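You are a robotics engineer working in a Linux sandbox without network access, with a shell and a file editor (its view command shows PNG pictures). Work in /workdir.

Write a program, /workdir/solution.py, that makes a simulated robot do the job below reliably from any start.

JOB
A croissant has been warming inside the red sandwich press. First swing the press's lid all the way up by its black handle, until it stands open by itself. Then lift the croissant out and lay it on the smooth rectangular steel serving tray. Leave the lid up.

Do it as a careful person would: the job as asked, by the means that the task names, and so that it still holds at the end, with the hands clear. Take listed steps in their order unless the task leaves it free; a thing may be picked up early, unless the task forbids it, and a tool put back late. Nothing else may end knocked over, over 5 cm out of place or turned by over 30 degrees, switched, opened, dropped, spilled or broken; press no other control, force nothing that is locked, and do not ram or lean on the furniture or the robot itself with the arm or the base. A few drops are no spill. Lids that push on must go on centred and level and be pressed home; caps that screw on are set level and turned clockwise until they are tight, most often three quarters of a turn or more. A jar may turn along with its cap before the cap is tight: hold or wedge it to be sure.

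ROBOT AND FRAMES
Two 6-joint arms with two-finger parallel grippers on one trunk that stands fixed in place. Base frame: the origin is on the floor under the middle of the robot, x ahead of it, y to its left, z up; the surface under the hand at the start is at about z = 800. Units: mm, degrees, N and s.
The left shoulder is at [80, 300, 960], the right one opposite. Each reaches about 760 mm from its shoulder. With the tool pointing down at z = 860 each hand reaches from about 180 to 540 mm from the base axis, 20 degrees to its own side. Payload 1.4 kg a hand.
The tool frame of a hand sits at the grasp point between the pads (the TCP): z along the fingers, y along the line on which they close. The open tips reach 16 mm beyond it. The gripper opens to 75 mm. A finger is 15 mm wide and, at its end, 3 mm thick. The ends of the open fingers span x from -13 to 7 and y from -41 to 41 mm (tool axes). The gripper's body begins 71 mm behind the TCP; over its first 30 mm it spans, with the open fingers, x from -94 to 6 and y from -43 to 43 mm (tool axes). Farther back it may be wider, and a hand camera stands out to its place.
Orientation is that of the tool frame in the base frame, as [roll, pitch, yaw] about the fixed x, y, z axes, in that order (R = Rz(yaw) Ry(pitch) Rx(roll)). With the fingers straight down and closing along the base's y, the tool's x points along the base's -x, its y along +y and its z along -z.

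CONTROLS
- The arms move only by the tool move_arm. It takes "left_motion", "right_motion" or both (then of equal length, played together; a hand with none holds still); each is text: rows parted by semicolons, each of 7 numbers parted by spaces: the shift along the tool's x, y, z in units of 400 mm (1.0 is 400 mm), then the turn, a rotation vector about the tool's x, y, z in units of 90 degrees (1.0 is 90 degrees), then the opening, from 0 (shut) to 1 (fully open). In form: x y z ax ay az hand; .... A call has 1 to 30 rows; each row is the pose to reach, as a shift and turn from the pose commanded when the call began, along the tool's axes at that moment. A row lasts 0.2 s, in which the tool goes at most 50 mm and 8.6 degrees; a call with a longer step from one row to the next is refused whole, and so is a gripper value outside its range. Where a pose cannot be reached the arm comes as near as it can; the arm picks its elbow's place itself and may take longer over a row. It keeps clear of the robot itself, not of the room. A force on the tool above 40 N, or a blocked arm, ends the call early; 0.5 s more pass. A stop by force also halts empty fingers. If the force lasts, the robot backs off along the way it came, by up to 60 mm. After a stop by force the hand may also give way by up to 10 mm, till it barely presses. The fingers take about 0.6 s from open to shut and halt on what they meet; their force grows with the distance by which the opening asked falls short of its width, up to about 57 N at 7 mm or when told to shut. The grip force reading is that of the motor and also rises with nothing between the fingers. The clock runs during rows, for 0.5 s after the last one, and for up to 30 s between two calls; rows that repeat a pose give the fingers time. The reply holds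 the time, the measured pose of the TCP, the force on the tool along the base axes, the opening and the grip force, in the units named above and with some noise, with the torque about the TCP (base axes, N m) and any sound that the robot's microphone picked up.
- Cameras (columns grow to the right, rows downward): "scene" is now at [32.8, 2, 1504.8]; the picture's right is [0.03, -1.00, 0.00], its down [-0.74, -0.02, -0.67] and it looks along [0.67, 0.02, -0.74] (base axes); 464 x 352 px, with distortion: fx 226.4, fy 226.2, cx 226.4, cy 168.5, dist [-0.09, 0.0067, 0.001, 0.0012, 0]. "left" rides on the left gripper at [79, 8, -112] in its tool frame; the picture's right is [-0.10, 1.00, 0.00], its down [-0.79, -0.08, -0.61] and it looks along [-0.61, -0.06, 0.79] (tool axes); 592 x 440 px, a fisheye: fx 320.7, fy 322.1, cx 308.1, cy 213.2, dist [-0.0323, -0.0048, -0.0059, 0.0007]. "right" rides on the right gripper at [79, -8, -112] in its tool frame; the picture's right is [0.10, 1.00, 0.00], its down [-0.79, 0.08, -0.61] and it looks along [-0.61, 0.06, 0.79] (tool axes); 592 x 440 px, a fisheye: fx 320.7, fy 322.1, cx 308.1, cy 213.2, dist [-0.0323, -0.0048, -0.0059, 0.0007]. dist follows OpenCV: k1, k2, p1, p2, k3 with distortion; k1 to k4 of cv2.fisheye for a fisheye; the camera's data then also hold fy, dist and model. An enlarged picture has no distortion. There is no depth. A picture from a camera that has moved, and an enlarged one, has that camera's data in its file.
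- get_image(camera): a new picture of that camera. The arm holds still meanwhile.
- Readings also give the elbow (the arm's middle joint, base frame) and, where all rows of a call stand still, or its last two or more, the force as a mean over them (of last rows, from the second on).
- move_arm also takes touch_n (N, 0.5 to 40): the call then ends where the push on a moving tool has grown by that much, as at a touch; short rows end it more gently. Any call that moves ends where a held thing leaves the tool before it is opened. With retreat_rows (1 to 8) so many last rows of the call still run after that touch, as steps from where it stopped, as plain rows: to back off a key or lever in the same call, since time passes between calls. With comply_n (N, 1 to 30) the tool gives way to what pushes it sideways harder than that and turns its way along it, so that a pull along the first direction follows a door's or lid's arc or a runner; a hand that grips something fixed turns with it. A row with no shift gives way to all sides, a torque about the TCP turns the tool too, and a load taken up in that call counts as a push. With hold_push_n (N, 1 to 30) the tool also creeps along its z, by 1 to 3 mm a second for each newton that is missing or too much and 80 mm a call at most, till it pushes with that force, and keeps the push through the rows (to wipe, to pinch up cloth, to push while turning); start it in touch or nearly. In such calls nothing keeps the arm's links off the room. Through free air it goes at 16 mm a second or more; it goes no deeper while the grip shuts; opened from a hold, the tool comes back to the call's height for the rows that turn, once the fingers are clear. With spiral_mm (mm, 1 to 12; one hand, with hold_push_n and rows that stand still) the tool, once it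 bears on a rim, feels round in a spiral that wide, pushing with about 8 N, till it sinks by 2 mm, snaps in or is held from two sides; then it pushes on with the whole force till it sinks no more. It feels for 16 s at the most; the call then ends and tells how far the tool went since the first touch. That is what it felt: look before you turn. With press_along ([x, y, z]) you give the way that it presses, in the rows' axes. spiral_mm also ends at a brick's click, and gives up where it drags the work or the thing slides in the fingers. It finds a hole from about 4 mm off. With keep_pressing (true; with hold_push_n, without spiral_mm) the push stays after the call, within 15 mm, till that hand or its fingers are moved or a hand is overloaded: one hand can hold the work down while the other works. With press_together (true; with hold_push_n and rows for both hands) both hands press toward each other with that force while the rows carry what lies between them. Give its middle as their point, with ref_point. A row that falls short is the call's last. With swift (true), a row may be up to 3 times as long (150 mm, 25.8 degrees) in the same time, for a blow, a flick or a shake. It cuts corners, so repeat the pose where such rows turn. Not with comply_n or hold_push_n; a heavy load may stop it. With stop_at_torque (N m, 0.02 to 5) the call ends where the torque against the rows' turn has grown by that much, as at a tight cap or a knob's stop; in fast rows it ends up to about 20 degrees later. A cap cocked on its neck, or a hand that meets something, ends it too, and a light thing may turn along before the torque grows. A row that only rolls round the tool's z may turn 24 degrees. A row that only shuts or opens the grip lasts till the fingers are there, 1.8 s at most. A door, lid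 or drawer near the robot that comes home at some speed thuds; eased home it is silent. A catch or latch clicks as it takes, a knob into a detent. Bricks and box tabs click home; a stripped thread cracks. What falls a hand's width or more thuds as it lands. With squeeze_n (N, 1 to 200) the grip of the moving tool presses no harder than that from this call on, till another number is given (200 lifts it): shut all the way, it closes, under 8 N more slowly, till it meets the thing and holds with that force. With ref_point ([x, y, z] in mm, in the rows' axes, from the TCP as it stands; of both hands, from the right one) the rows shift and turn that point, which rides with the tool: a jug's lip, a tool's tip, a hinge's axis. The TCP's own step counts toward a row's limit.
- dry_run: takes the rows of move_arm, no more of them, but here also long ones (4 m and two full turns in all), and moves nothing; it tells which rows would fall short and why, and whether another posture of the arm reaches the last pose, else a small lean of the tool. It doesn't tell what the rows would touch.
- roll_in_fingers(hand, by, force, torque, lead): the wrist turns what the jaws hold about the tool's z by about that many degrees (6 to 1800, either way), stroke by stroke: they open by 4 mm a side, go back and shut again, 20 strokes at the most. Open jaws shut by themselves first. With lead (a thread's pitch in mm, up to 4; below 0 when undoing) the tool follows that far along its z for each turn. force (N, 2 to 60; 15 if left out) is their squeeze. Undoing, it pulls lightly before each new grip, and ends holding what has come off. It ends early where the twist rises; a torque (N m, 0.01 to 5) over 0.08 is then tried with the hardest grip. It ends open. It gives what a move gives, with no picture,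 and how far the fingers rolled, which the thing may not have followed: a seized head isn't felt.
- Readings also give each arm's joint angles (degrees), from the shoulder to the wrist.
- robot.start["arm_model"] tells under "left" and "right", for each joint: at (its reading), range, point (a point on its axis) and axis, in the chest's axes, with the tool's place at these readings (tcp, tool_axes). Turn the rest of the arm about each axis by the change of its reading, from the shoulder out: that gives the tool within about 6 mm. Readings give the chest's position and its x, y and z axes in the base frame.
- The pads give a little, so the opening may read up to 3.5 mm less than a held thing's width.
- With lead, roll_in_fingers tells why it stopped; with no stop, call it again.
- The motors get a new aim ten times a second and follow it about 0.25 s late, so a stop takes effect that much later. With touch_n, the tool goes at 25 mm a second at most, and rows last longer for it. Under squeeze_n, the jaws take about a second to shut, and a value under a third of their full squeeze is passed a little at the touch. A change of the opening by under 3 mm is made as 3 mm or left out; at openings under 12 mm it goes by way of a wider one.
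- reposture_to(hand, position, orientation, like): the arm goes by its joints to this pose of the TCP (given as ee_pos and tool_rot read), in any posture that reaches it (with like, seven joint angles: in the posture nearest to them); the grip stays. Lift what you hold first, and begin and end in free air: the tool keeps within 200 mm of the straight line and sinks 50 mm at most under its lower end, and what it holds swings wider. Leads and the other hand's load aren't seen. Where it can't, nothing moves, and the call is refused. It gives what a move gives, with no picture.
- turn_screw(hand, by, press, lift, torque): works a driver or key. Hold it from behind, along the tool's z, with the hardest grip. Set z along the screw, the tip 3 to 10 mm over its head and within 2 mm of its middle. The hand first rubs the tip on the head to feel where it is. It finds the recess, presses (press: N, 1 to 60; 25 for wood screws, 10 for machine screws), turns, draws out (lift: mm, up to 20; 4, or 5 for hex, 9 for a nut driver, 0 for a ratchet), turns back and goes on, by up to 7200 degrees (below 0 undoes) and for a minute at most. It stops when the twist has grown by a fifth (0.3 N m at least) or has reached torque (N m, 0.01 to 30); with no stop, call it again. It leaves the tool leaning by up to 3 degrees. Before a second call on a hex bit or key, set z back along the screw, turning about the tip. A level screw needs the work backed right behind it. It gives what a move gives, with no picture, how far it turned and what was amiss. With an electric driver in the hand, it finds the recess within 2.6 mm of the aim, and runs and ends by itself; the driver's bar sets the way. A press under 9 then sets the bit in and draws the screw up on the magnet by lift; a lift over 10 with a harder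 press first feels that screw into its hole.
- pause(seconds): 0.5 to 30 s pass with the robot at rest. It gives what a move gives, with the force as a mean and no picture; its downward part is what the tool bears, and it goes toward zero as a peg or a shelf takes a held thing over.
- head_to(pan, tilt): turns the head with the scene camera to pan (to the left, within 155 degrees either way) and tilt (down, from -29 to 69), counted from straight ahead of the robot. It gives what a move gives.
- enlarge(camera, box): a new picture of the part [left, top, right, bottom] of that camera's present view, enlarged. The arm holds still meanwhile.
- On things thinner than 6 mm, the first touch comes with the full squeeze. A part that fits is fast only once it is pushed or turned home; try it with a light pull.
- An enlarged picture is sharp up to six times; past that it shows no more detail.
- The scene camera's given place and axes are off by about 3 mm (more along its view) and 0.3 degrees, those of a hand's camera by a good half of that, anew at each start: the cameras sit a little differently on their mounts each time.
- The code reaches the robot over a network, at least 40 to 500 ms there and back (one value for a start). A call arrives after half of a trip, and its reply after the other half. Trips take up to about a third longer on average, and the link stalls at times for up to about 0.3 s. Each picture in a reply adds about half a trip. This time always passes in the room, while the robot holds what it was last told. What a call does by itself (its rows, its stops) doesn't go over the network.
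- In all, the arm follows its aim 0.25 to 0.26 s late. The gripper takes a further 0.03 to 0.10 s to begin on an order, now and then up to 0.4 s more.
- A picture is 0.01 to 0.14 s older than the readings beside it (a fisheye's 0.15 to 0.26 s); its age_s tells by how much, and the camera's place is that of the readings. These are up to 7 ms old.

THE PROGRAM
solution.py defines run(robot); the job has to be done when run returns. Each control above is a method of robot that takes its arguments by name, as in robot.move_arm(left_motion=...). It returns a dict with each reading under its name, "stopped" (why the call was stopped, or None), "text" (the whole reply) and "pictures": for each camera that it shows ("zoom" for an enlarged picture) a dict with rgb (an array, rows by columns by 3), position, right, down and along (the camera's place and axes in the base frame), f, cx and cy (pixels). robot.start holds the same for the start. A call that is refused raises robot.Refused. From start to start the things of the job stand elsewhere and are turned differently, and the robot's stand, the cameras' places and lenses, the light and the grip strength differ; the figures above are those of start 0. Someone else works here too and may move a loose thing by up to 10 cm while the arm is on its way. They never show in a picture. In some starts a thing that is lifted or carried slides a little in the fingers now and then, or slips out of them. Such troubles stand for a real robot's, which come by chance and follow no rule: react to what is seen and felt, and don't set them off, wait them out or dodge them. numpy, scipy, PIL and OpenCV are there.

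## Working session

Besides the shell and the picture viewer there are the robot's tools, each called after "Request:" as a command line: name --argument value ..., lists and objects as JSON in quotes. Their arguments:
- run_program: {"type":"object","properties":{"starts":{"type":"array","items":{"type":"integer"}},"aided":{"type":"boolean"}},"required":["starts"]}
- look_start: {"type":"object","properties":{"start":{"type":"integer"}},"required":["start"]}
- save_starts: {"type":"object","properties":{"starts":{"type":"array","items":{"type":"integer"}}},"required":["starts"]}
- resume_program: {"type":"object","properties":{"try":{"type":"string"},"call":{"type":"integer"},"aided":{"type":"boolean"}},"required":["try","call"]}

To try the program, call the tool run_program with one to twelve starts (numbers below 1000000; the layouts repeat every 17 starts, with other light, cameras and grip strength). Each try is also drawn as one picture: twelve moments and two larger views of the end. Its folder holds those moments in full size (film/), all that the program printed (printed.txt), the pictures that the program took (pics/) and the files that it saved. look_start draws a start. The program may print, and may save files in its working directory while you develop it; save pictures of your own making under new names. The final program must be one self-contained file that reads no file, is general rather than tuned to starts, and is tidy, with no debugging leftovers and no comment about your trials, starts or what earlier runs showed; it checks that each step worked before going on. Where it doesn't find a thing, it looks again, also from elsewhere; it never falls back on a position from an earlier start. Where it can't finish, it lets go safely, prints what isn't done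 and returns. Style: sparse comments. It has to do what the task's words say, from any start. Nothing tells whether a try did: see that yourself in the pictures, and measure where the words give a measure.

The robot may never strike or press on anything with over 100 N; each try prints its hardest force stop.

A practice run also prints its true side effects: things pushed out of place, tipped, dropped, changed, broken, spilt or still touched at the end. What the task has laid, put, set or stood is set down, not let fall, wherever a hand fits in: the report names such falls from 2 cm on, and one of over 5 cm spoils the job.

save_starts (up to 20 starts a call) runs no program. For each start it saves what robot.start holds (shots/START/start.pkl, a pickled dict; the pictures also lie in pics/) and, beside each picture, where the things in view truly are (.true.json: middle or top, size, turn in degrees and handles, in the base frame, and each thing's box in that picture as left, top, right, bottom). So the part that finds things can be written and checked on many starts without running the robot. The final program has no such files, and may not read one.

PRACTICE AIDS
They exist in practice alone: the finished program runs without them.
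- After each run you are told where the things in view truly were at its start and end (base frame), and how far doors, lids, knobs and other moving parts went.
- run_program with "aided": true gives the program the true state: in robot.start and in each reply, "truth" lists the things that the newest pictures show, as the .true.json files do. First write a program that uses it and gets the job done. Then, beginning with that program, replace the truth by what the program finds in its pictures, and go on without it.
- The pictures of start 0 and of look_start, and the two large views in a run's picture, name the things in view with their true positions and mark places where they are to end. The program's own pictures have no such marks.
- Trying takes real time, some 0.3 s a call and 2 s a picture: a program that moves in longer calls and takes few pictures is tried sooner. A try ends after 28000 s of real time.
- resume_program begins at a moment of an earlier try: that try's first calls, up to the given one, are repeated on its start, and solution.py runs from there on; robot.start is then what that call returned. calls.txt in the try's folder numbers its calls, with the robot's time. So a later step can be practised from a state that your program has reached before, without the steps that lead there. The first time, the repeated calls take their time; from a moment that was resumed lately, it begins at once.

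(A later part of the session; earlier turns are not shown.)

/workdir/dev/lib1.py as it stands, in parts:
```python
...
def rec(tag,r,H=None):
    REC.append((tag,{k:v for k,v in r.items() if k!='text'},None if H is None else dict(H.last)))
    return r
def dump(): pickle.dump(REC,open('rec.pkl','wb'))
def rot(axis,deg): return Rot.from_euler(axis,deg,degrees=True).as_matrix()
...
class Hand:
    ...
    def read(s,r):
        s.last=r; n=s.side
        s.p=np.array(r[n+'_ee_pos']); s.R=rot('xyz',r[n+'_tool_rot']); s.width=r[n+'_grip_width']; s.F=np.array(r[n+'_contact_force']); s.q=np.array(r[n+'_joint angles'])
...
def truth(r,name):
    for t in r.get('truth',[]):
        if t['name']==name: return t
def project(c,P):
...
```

View /workdir/dev/a.png

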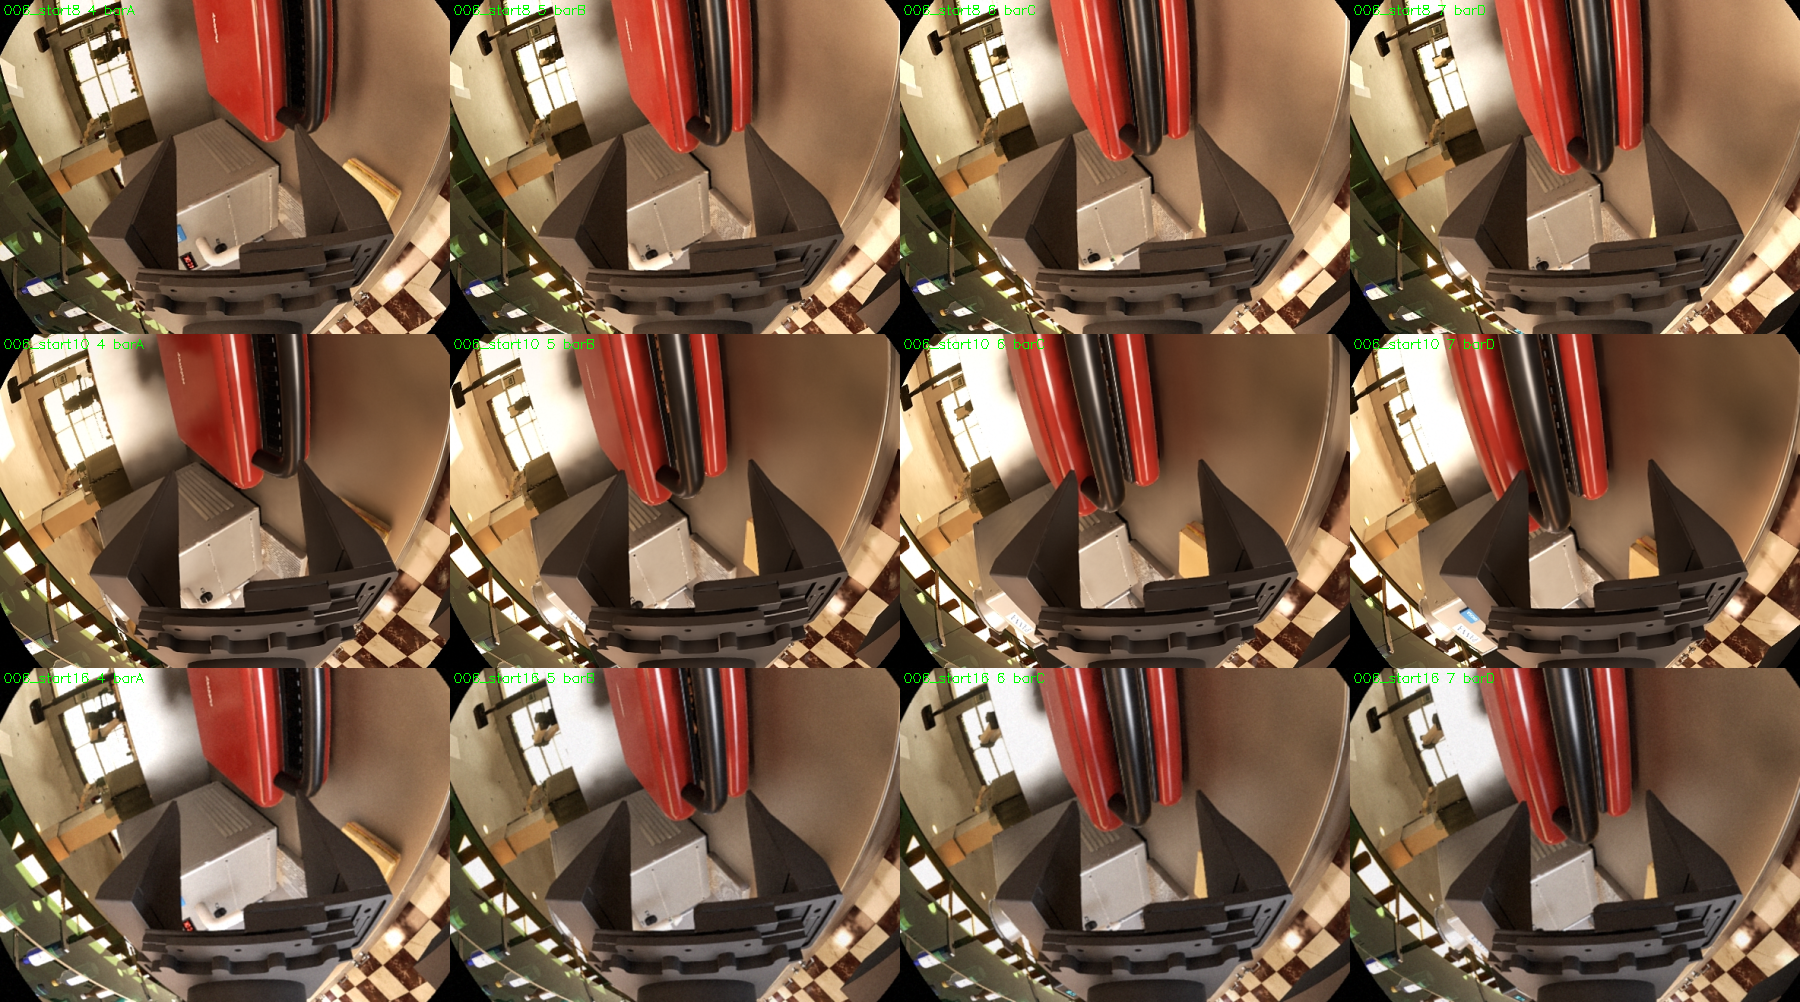

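```bash
cd /workdir; cat > dev/c1.py <<'E'
import pickle,cv2,numpy as np
def get(run,tag):
    for t,r,h in pickle.load(open(f'/workdir/runs/{run}/rec.pkl','rb')):
        if t==tag: return list(r['pictures'].values())[0]
rows=[]
for run,tag in [('006_start10','barB'),('006_start16','barB'),('006_start8','press0'),('005_start11','h65'),('005_start0','tray2'),('005_start11','lid2')]:
    c=get(run,tag); im=cv2.GaussianBlur(c['rgb'].astype(np.float32),(0,0),1)
    R,G,B=im[...,0],im[...,1],im[...,2]
    a=(R-G)/(R+G+12); hue=(G-B)/(R-B+8)
    cm=lambda v,lo,hi:cv2.applyColorMap(np.clip((v-lo)/(hi-lo)*255,0,255).astype(np.uint8),cv2.COLORMAP_TURBO)
    rows.append(np.vstack([cv2.resize(x,(320,240),interpolation=cv2.INTER_AREA) for x in (c['rgb'][:,:,::-1],cm(a,0,.7),cm(hue,-.1,.9))]))
bar=cv2.applyColorMap(np.tile(np.linspace(0,255,1920).astype(np.uint8),(16,1)),cv2.COLORMAP_TURBO)
for k in range(11): cv2.line(bar,(k*192,0),(k*192,16),(255,255,255),2)
cv2.imwrite('dev/a.png',np.vstack([np.hstack(rows),bar]))
E
python3 dev/c1.py
```

```text
(no output)
```

View /workdir/dev/a.png

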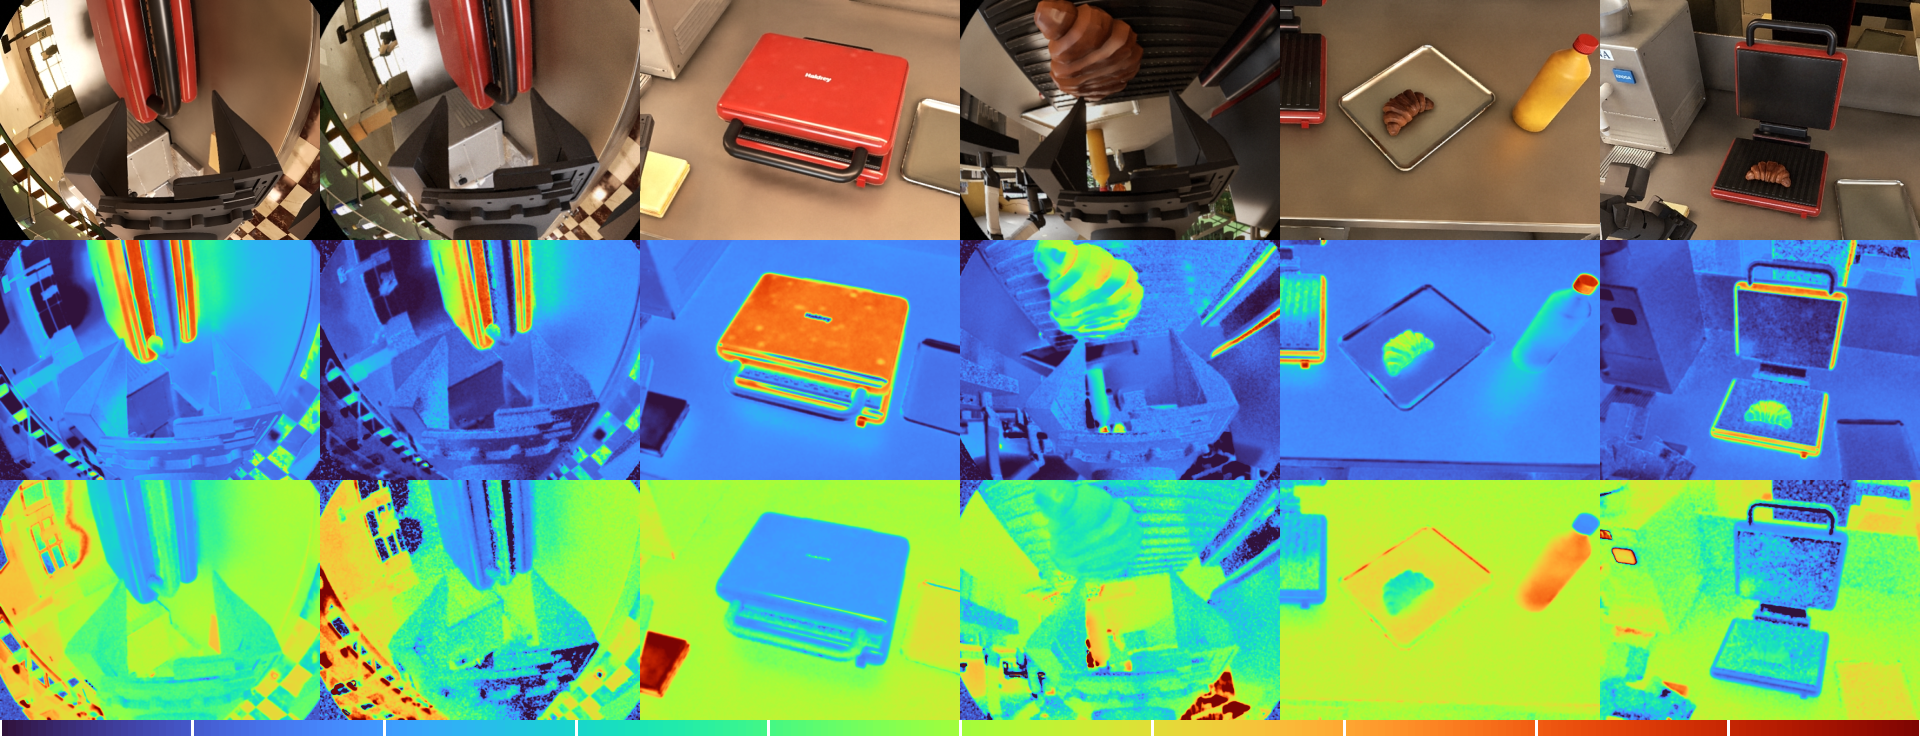

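```bash
cd /workdir; cat > dev/vis0.py <<'E'
import numpy as np, cv2, pickle, os, glob
from scipy.spatial.transform import Rotation as Rot
cwd=os.getcwd(); os.chdir('/tmp'); exec(open('/workdir/dev/lib1.py').read()); os.chdir(cwd)
def recs(run): return pickle.load(open(f'/workdir/runs/{run}/rec.pkl','rb'))
def pinhole(c):
    if 'dist' not in c: return dict(c,valid=np.ones(c['rgb'].shape[:2],bool))
    n=dict(c,f=260.,cx=239.5,cy=199.5); [n.pop(k,None) for k in('dist','model','fy')]
    v,u=np.mgrid[:400,:480]
    P=c['position']+c['along']+((u.ravel()-n['cx'])/n['f'])[:,None]*c['right']+((v.ravel()-n['cy'])/n['f'])[:,None]*c['down']
    m=project(c,P).reshape(400,480,2).astype(np.float32)
    n['rgb']=cv2.remap(c['rgb'],m,None,cv2.INTER_LINEAR); n['valid']=(m>=0).all(2)&(m[...,0]<591)&(m[...,1]<439)
    return n
def rbox(x0,x1,hw,z0,z1,rc,ft,fb):
    a=np.radians(np.linspace(0,90,5)); P=[]
    for z,ins in [(z1-ft+ft*np.sin(t),ft*(1-np.cos(t))) for t in a]+[(z0+fb-fb*np.sin(t),fb*(1-np.cos(t))) for t in a]:
        for cx,sx in((x0+rc,-1),(x1-rc,1)):
            for sy in(-1,1): P.append(np.c_[cx+sx*(rc-ins)*np.cos(a),sy*(hw-rc+(rc-ins)*np.sin(a)),np.full(5,z)])
    return np.vstack(P)
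k=np.arange(60)+.5; BALL=np.c_[np.sqrt(1-(1-k/30)**2)*np.cos(2.39996*k),np.sqrt(1-(1-k/30)**2)*np.sin(2.39996*k),1-k/30]*1.02
def capsule(a,b,r): return np.vstack([a+r*BALL,b+r*BALL])
def paint(c,parts):
    im=np.zeros(c['rgb'].shape[:2],np.uint8)
    for P,v in parts:
        P=P[(P-c['position'])@c['along']>8]
        if len(P)>2: cv2.fillConvexPoly(im,cv2.convexHull(np.clip(project(c,P)*16,-1e5,1e5).round().astype(np.int32)),int(v*255),cv2.LINE_AA,4)
    return im.astype(np.float32)/255
def redness(rgb):
    im=cv2.GaussianBlur(rgb.astype(np.float32),(0,0),.7); R,G,B=im[...,0],im[...,1],im[...,2]
    s=R-1.5*G; top=np.percentile(s[s>10],70) if (s>10).sum()>50 else 100
    return np.clip((s/top-.1)/.3,0,1)
D0=dict(bx0=-248,bx1=-18,bw=150,bz0=808,bz1=852,brc=22,bft=8,bfb=8,px0=-240,px1=-24,pw=140,pz=857,lx0=-250,lx1=-18,lw=150,lz0=0,lz1=38,lrc=22,lft=14,lfb=5,ux0=-240,ux1=-24,uw=140,uz=-6,hr=11,hw=102,hc=22)
def press(d,ang,cam):
    d=type('D',(),d); Ry=rot('y',ang); L=lambda P:P@Ry.T+[0,0,871]
    base=[(rbox(d.bx0,d.bx1,d.bw,d.bz0,d.bz1,d.brc,d.bft,d.bfb),1),(rbox(-260,-248,7,817,838,1,.5,.5)+[0,-110,0],1),(rbox(d.px0,d.px1,d.pw,d.bz1,d.pz,8,1,.1),0)]
    lid=[(L(rbox(d.lx0,d.lx1,d.lw,d.lz0,d.lz1,d.lrc,d.lft,d.lfb)),1)]; up=[(L(rbox(d.ux0,d.ux1,d.uw,d.uz,d.lz0,8,.1,1)),0)]
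    a=np.radians([0,30,60,90]); q=np.c_[-301+d.hc-d.hc*np.cos(a),d.hw-d.hc+d.hc*np.sin(a),np.full(4,14.5)]
    path=np.vstack([q[::-1]*[1,-1,1],q]); H=[(L(capsule(p,r,d.hr)),0) for p,r in zip(path,path[1:])]
    t=np.linspace(0,6.28,16)
    for s in(-1,1): H.append((L(np.vstack([np.c_[np.full(16,x),s*d.hw+d.hr*np.cos(t),14.5+d.hr*np.sin(t)] for x in(-301+d.hc,d.lx0)])),0))
    return base+(up+lid+H if (cam-[0,0,871])@Ry[:,2]>0 else lid+H+up)
def fingers(h):
    p=np.array(h['left_ee_pos']); R=rot('xyz',h['left_tool_rot']); w=h['left_grip_width']/2
    F=[np.array([[x,s*y,z] for z,xs,ys in((20,(-16,10),(w-3,w+7)),(-71,(-75,10),(w-3,w+35))) for x in xs for y in ys]) for s in(-1,1)]
    F.append(np.array([[x,y,z] for x in(-97,9) for y in(-60,60) for z in(-68,-100)]))
    return [(f@R.T+p,1) for f in F]
def arm(h,side='left'):
    p=np.array(h[side+'_ee_pos']); R=rot('xyz',h[side+'_tool_rot']); T=lambda *v:p+R@np.array(v,float); e=np.array(h[side+'_elbow']); sh=np.array([80,300 if side=='left' else -300,960.])
    return [(capsule(sh,e,60),1),(capsule(e,T(-44,0,-230),85),1),(capsule(T(-44,0,-230),T(-44,0,-100),85),1),(capsule(T(-44,0,-90),T(0,0,-10),65),1),(capsule(T(-44,0,-140),T(85,0,-120),45),1)]
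def moved(c,v,about):
    Q=Rot.from_rotvec(np.radians(v[3:6])).as_matrix()
    return dict(c,position=about+Q@(c['position']-about)+v[:3],right=Q@c['right'],down=Q@c['down'],along=Q@c['along'])
def inframe(c,o,yaw):
    Q=rot('z',-yaw); return dict(c,position=Q@(c['position']-np.r_[o[:2],0]),right=Q@c['right'],down=Q@c['down'],along=Q@c['along'])
def soft(im,s):
    k=max(2,int(s)); return cv2.GaussianBlur(cv2.resize(im,None,fx=1/k,fy=1/k,interpolation=cv2.INTER_AREA),(0,0),s/k).ravel()
E
cat > dev/cal1.py <<'E'
from vis0 import *
import json
items=[]
for run in ['005_start0','005_start11','006_start8','006_start10','006_start16']:
    R=recs(run); t0=truth(R[0][1],'sandwich press plate')
    for tag,r,h in R:
        if tag not in('press0','lid2','lid0','cr0','barA','barB','barC','barD','bar0'): continue
        t=truth(r,'sandwich press plate') or t0
        if tag=='cr0': t=dict(tl,now=100)
        if tag=='lid2': tl=t
        c=pinhole(list(r['pictures'].values())[0]); hand=tag.startswith('bar')
        valid=c['valid']&(paint(c,fingers(h) if hand else arm(h))<.5)
        yaw=-np.degrees(np.arctan2(t['axis'][0],t['axis'][1])); o=np.array(t['pivot'],float)
        cc=inframe(c,o,yaw); about=np.array(h['left_ee_pos'])-[o[0],o[1],0] if hand else cc['position']
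        if not hand:
            valid&=cv2.dilate(paint(cc,[(P,1) for P,v in press(D0,t['now'],cc['position'])]),np.ones((21,21)))>.5
            if t['now']>50: valid&=paint(cc,[(rbox(-215,-110,80,855,890,5,1,1),1)])<.5
        else: valid[300:]=False
        items.append(dict(run=run,tag=tag,c=cc,obs=redness(c['rgb']),w=valid.astype(np.float32),ang=t['now'],about=about,v=np.zeros(6),sig=np.array([20]*3+[5]*3) if hand else np.array([2.5]*3+[.25]*3),hand=hand))
def res(it,d,v,s,parts=None):
    c=moved(it['c'],v,it['about']); return soft((paint(c,parts or press(d,it['ang'],it['c']['position']))-it['obs'])*it['w'],s)
names=list(D0); x=np.array([D0[k] for k in names],float); x0=x.copy()
def step(s,shape):
    global x
    n=len(names); N=n+6*len(items); H=np.zeros((N,N)); g=np.zeros(N); tot=0
    for i,it in enumerate(items):
        d=dict(zip(names,x)); parts=press(d,it['ang'],it['c']['position']); r=res(it,d,it['v'],s,parts); J=np.zeros((len(r),n+6),np.float32)
        for j in range(6):
            e=np.zeros(6); e[j]=(1 if j<3 else (.3 if it['hand'] else .08))*max(1,s/4); J[:,n+j]=(res(it,d,it['v']+e,s,parts)-res(it,d,it['v']-e,s,parts))/2/e[j]
        if shape:
            for j in range(n):
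                e=np.zeros(n); e[j]=1; J[:,j]=(res(it,dict(zip(names,x+e)),it['v'],s)-res(it,dict(zip(names,x-e)),it['v'],s))/2
        w=1/(1+(r/.3)**2)*(4 if s<5 else 10); idx=np.r_[:n,n+6*i:n+6*i+6]
        H[np.ix_(idx,idx)]+=J.T@(J*w[:,None]); g[idx]+=J.T@(w*r); tot+=(r**2).sum()
        k=idx[n:]; H[k,k]+=1/it['sig']**2; g[k]+=it['v']/it['sig']**2
    k=np.arange(n); H[k,k]+=1/4**2; g[k]+=(x-x0)/4**2*shape
    dx=-np.linalg.solve(H,g); x=x+dx[:n]
    for i,it in enumerate(items): it['v']=it['v']+dx[n+6*i:n+6*i+6]
    return tot
for s in (24,24,24,16,16,16,10,10,6,6,4,4): t=step(s,0)
print(t)
for s in (4,4,4,3,3,2,2,2,2,2): print(s,round(step(s,1)),end='; ')
d=dict(zip(names,x.round(1).tolist())); print(d); json.dump(d,open('press.json','w'))
ims=[]
for it in items:
    print(it['run'],it['tag'],it['v'])
    if it['run'] in('005_start11','006_start10') :
        m=paint(moved(it['c'],it['v'],it['about']),press(d,it['ang'],it['c']['position'])); im=it['c']['rgb'][:,:,::-1].copy()
        im=(im*(.5+.5*it['w'][...,None])).astype(np.uint8); im[cv2.Canny((m*255).astype(np.uint8),100,200)>0]=(0,255,0); ims.append(cv2.resize(im,(480,380)))
while len(ims)%4: ims.append(ims[0]*0)
cv2.imwrite('a.png',np.vstack([np.hstack(ims[k:k+4]) for k in range(0,len(ims),4)]))
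E
cd dev; time python3 cal1.py
```

```text
1216.7219
4 1210; 4 595; 4 506; 3 1130; 3 1121; 2 3459; 2 3452; 2 3450; 2 3461; 2 3448; {'bx0': -247.5, 'bx1': -18.3, 'bw': 148.7, 'bz0': 811.6, 'bz1': 847.3, 'brc': 16.7, 'bft': 20.0, 'bfb': 13.3, 'px0': -234.9, 'px1': -24.3, 'pw': 136.5, 'pz': 849.4, 'lx0': -246.7, 'lx1': -20.6, 'lw': 148.3, 'lz0': 6.2, 'lz1': 43.1, 'lrc': 19.8, 'lft': 12.9, 'lfb': 13.9, 'ux0': -232.5, 'ux1': -24.2, 'uw': 135.4, 'uz': -3.4, 'hr': 9.5, 'hw': 105.7, 'hc': 24.7}
005_start0 press0 [ 4.7 -1.2 -2.2  0.  -0.1 -0. ]
005_start0 bar0 [-8.5  8.4 -7.6  3.  -3.3 -2.9]
005_start0 lid0 [ 2.6 -1.5 -2.  -0.1 -0.3  0. ]
005_start0 lid2 [ 2.9 -0.5 -0.7 -0.1 -0.2 -0. ]
005_start0 cr0 [ 6.4 -0.6 -5.  -0.1 -0.2  0.1]
005_start11 press0 [ 1.8 -1.6 -0.3 -0.2  0.2 -0. ]
005_start11 bar0 [ 14.2  10.3 -28.7   0.7   6.5  -0.3]
005_start11 lid0 [-0.9 -1.6 -1.4 -0.3  0.  -0. ]
005_start11 lid2 [-2.3 -1.2 -1.6 -0.3 -0.  -0. ]
005_start11 cr0 [ 2.2  2.  -3.3 -0.4  0.1 -0.1]
006_start8 press0 [ 1.   0.6  3.3  0.1  0.2 -0.1]
006_start8 barA [ 0.7  1.4 -0.1  1.2 -0.8  0.5]
006_start8 barB [ 2.7 -1.8  2.6  1.3 -0.1  1.8]
006_start8 barC [ 2.7  2.6  3.9  1.  -0.7  0.7]
006_start8 barD [ 0.3  2.4  3.5  0.7 -0.7 -0.1]
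006_start10 press0 [ 1.3  1.8 -1.2 -0.2  0.1  0.1]
006_start10 barA [ 15.3   7.8 -33.6   1.2   5.1  -1. ]
006_start10 barB [ 13.9   8.5 -32.7   1.3   5.6  -0.9]
006_start10 barC [  4.9   7.9 -31.4   0.8   4.5  -1.8]
006_start10 barD [  7.2   1.9 -30.6   1.4   4.9  -0.6]
006_start16 press0 [-0.9 -0.7  5.1  0.   0.2  0.1]
006_start16 barA [ 5.4  4.5 -9.3  2.3 -0.3  1.7]
006_start16 barB [ 7.2  3.9 -8.5  2.6  0.1  2.2]
006_start16 barC [ 1.4  8.4 -8.8  1.1 -1.8 -0.1]
006_start16 barD [-4.4  3.7 -6.1  0.7 -2.3 -0.5]
real	0m53.248s
user	1m21.064s
sys	0m0.235s
```

View /workdir/dev/a.png

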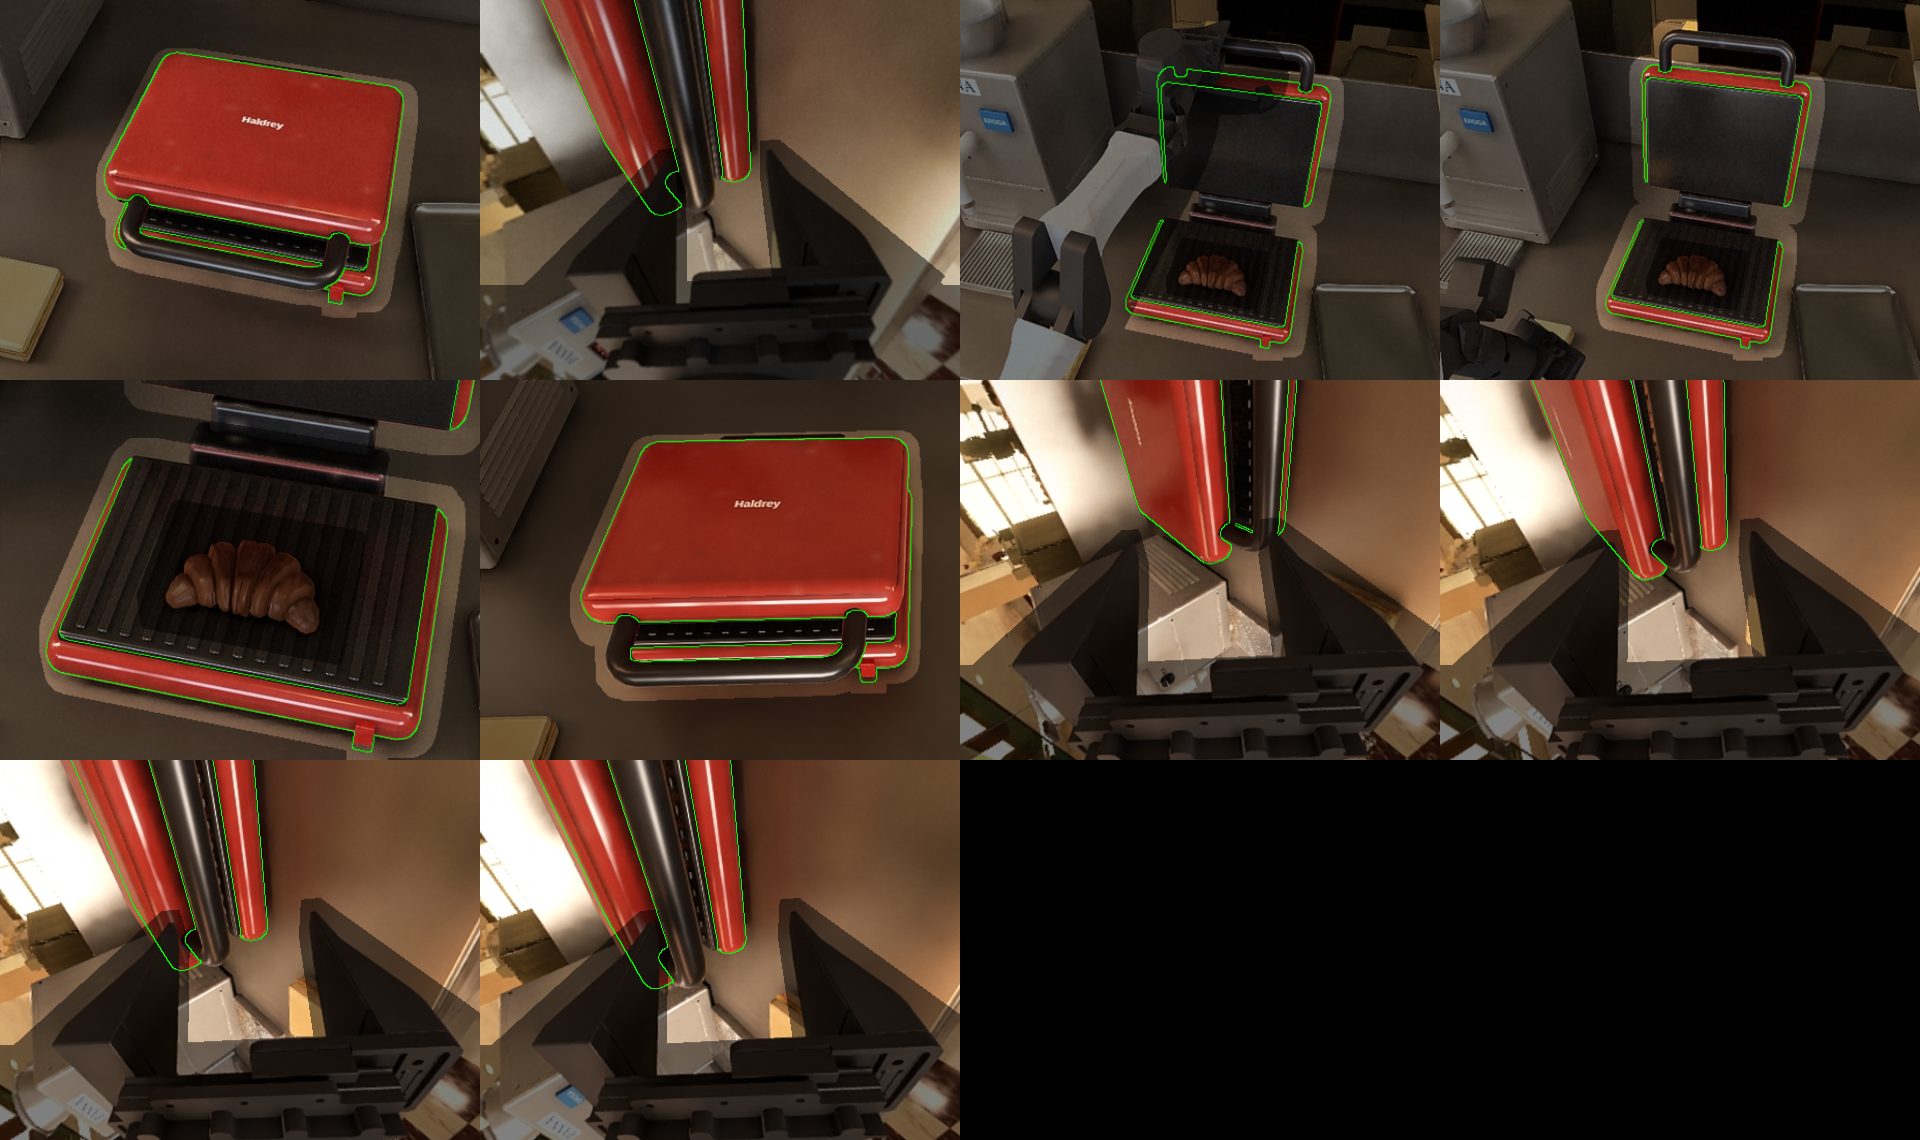

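```bash
cd /workdir; ls . dev runs shots | head -100; cat dev/lib1.py; cat dev/e3.py
```

```text
.:
dev
pics
runs
shots
solution.py
start0

dev:
a.png
c1.py
cal1.py
e1.py
e2.py
e3.py
e4.py
k1.py
k2.py
kin.py
lib0.py
lib1.py
m0.png
m1.png
m2.png
mm.py
mont.py
ov.py
press.json
rv.py
tr.py
vis0.py

runs:
002_start0
003_start0
004_start1
004_start2
004_start3
004_start4
005_start0
005_start11
006_start10
006_start12
006_start16
006_start8

shots:
0
1
10
11
12
13
14
15
16
2
3
4
5
6
7
8
9
import numpy as np, pickle, cv2
from scipy.spatial.transform import Rotation as Rot
np.set_printoptions(precision=1,suppress=True,linewidth=200)
LOGF=open('log.txt','w'); REC=[]
def log(*a): print(*a,file=LOGF,flush=True)
def rec(tag,r,H=None):
    REC.append((tag,{k:v for k,v in r.items() if k!='text'},None if H is None else dict(H.last)))
    return r
def dump(): pickle.dump(REC,open('rec.pkl','wb'))
def rot(axis,deg): return Rot.from_euler(axis,deg,degrees=True).as_matrix()
def tool(pitch,yaw=0,roll=0,swing=0):
    return rot('z',yaw)@rot('y',pitch-90)@np.diag([-1.,1,-1])@rot('z',roll)@rot('y',swing)
def slack(side,p,R):
    W=p+R@np.array([-44,0,-166.3]); d=W[:2]-[60,300 if side=='left' else -300]; r=np.hypot(*d)
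    u=np.r_[d/r,0]; n=np.array([-u[1],u[0],0]); zt=R[:,2]
    a5=(np.arctan2(zt@u,zt[2])+.8)%(2*np.pi)-.8
    rr,hh=r-20-74*np.sin(a5),W[2]-960-74*np.cos(a5); D=np.hypot(rr,hh); L1,L2=264,252.3
    ac=lambda c:np.degrees(np.arccos(np.clip(c,-1,1)))
    q2=np.degrees(np.arctan2(rr,hh))-ac((L1*L1+D*D-L2*L2)/(2*L1*D)); q4=193.8-ac((L1*L1+L2*L2-D*D)/(2*L1*L2))
    q5=np.degrees(a5)-q2-q4; q6=np.degrees(np.arcsin(zt@n))
    x0=np.cross(n,u*np.sin(a5)+[0,0,np.cos(a5)]); q7=np.degrees(np.arctan2(np.cross(x0,R[:,0])@zt,x0@R[:,0]))
    return min(L1+L2-D,2*min(q2+88,118-q2,175-q4,88-abs(q5),88-abs(q6),118-abs(q7)))
def leaned(side,p,R,need=8):
    d=p[:2]-[60,300 if side=='left' else -300]; ax=np.r_[d[1],-d[0],0]/np.hypot(*d)
    for a in range(0,40):
        Q=Rot.from_rotvec(ax*np.radians(a)).as_matrix()@R
        if slack(side,p,Q)>=need: return Q
    return R
class Hand:
    def __init__(s,robot,side):
        s.robot=robot; s.side=side; s.read(robot.start); s.cp,s.cR=s.p.copy(),s.R.copy(); s.g=s.width/75
    def read(s,r):
        s.last=r; n=s.side
        s.p=np.array(r[n+'_ee_pos']); s.R=rot('xyz',r[n+'_tool_rot']); s.width=r[n+'_grip_width']; s.F=np.array(r[n+'_contact_force']); s.q=np.array(r[n+'_joint angles'])
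    def go(s,poses,g=None,step=40,turn=7,hold=0,tag='',**kw):
        if g is not None: s.g=g
        rows=[];p0,R0=s.cp,s.cR
        for p,R in poses:
            p=np.array(p,float)
            v=Rot.from_matrix(R0.T@R).as_rotvec()
            n=int(max(1,np.ceil(np.linalg.norm(p-p0)/step),np.ceil(np.degrees(np.linalg.norm(v))/turn)))
            rows+=[(p0+(p-p0)*k/n,R0@Rot.from_rotvec(v*k/n).as_matrix()) for k in range(1,n+1)]
            p0,R0=p,R
        rows+=[(p0,R0)]*hold
        for i in range(0,len(rows),30):
            ch=rows[i:i+30]
            t=';'.join(' '.join('%.5f'%x for x in [*(s.cR.T@(p-s.cp)/400),*(Rot.from_matrix(s.cR.T@R).as_rotvec(degrees=True)/90),s.g]) for p,R in ch)
            r=s.robot.move_arm(**{s.side+'_motion':t},**kw); s.read(r)
            s.cp,s.cR=ch[-1]
            ex=[l for l in r['text'].split('\n') if not l.startswith(('left_','right_','time','chest','head','left joints','right joints'))]
            log(s.side[0],tag,'t',r['time'],'cmd',s.cp,'err',s.p-s.cp,'rot',Rot.from_matrix(s.R@s.cR.T).as_rotvec(degrees=True),'F',s.F,'w',s.width,r[s.side+'_grasp_force'],'q',s.q[[0,1,3,4,5,6]].round(),'sl %.0f'%min(slack(s.side,*x) for x in ch),r['stopped'] or '',ex or '')
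            if r['stopped']:
                s.cp,s.cR=s.p.copy(),s.R.copy(); break
        return r
    def aim(s,p,R,k=1.0,**kw):
        w=Rot.from_matrix(s.cR@s.R.T).as_rotvec()
        return s.go([(p+k*(s.cp-s.p),Rot.from_rotvec(k*w).as_matrix()@R)],**kw)
def truth(r,name):
    for t in r.get('truth',[]):
        if t['name']==name: return t
def project(c,P):
    d=np.atleast_2d(P)-c['position']; x,y,z=d@c['right'],d@c['down'],d@c['along']
    x,y=x/z,y/z; r2=x*x+y*y; k=c.get('dist')
    if c.get('model')=='fisheye':
        r=np.sqrt(r2)+1e-9; t=np.arctan(r); s=t*(1+k[0]*t**2+k[1]*t**4+k[2]*t**6+k[3]*t**8)/r; x,y=x*s,y*s
    elif k is not None:
        s=1+k[0]*r2+k[1]*r2**2+k[4]*r2**3
        x,y=x*s+2*k[2]*x*y+k[3]*(r2+2*x*x),y*s+k[2]*(r2+2*y*y)+2*k[3]*x*y
    return np.c_[c['cx']+c['f']*x,c['cy']+c.get('fy',c['f'])*y]
def run(robot):
    try: run2(robot)
    finally: dump()
def run2(robot):
    L=Hand(robot,'left'); Rr=Hand(robot,'right')
    rec('start',robot.start)
    sc=robot.start['pictures']['scene']
    def zoom(tag,c,half,z0,z1):
        P=np.array([[c[0]+i*half,c[1]+j*half,z] for i in(-1,1) for j in (-1,1) for z in (z0,z1)])
        uv=project(sc,P); lo=np.maximum(uv.min(0),0); hi=np.minimum(uv.max(0),[463,351])
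        return rec(tag,robot.enlarge(camera='scene',box=[int(lo[0]),int(lo[1]),int(hi[0]),int(hi[1])]),L)
    t=truth(robot.start,'sandwich press plate'); piv=np.array(t['pivot'],float)
    tray=truth(robot.start,'serving tray'); pc=piv[:2]-[130,0]
    def arc(a,dy=40): 
        a=np.radians(a+2.75); return piv+[-301.3*np.cos(a),dy,301.3*np.sin(a)]
    Rr.go([([230,-300,930],tool(90)),([160,-440,930],tool(90,-55))])
    L.go([(L.cp+[-20,0,50],L.cR),([230,380,960],tool(85,20))])
    rec('scene0',robot.get_image(camera='scene'),L)
    zoom('press0',pc,190,800,920); zoom('tray0',tray['centre'],260,800,815)
    R=tool(30,0,-90); h=arc(4.3)
    L.go([(h-60*R[:,2]+[0,0,20],R),(h-60*R[:,2],R)],g=0.7)
    zoom('press1',pc,190,800,920); rec('bar0',robot.get_image(camera='left'),L)
    L.aim(h+14*R[:,2]+[0,0,3],R,step=20)
    rec('bar1',robot.get_image(camera='left'),L)
    L.go([],g=0,hold=2,squeeze_n=20)
    log('bar in tool',L.R.T@(h-L.p))
    pit=lambda a: np.interp(a,[0,50,70,85,100],[30,30,18,0,-16])
    for a in list(range(10,99,8)):
        gam=np.interp(a,[0,50,80],[0.85,0.8,0.5])
        R=tool(pit(a),0,-90)
        while a>80 and slack('left',arc(a)+22*R[:,2],R)<6: a-=0.5
        L.aim(arc(a)+np.interp(a,[40,80],[14,22])*R[:,2],R,gam,tag=str(a),step=15,turn=3)
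    r=zoom('lid0',piv[:2]-[90,0],200,800,1190); t=truth(r,'sandwich press plate'); log('lid',t and t['now'])
    L.go([],g=0.5,hold=3)
    r=zoom('lid1',piv[:2]-[90,0],200,800,1190); t=truth(r,'sandwich press plate'); log('lid',t and t['now'])
    L.go([(L.cp-80*L.cR[:,2],L.cR)],step=25)
    L.go([([330,330,1020],tool(60,-30,0)),([260,340,980],tool(65,-30,0))],g=1)
    zoom('lid2',piv[:2]-[90,0],200,800,1190)
    r=zoom('cr0',pc,150,850,890); cr=truth(r,'wholemeal croissant'); log(cr)
    c=np.array(cr['centre'],float); g=np.array([c[0]+3,c[1],876.])
    R=leaned('left',g,tool(55,-85,0))
    log('lean',R[:,2]*100,R[:,1]*100)
    up=lambda h:(g+[0,0,h],leaned('left',g+[0,0,h],R))
    L.go([(g+[-120,40,110],R),up(90),up(65)])
    rec('h65',robot.get_image(camera='left'),L)
    L.aim(*up(38),step=15)
    rec('h38',robot.get_image(camera='left'),L); zoom('s38',pc,150,850,890)
    L.aim(*up(15),step=10)
    L.aim(*up(0),step=10)
    rec('h0',robot.get_image(camera='left'),L); zoom('s0',pc,150,850,890)
    L.go([],g=0,hold=2,squeeze_n=4)
    r=rec('hg',robot.get_image(camera='left'),L); log(truth(r,'wholemeal croissant'))
    z0=L.p[2]
    L.aim(*up(40),step=15)
    r=rec('hl',robot.get_image(camera='left'),L); log(truth(r,'wholemeal croissant'))
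    T=np.array(tray['centre'],float); d=T[:2]-[60,300]; yaw=np.degrees(np.arctan2(d[1],d[0])); u=d/np.hypot(*d)
    Q=tool(54,yaw,0); p=np.array([*T[:2],803+z0-855])
    while slack('left',p,Q)<8: p[:2]-=u*2
    log('place',p,T)
    up=lambda h:(p+[0,0,h],leaned('left',p+[0,0,h],Q))
    L.go([up(z0+45-p[2])],step=25,turn=5)
    L.go([up(45)],step=15)
    rec('t45',robot.get_image(camera='left'),L); zoom('tray1',T,260,800,815)
    L.aim(*up(12),step=10); L.aim(*up(-2),step=8)
    r=rec('t0',robot.get_image(camera='left'),L); log(truth(r,'wholemeal croissant'))
    L.go([],g=1,hold=3)
    L.go([up(50)],step=15)
    L.go([([300,100,980],Q),([260,340,980],tool(65,-30,0))])
    r=zoom('tray2',T,260,800,815); log(truth(r,'wholemeal croissant'))
    rec('scene1',robot.get_image(camera='scene'),L)
```

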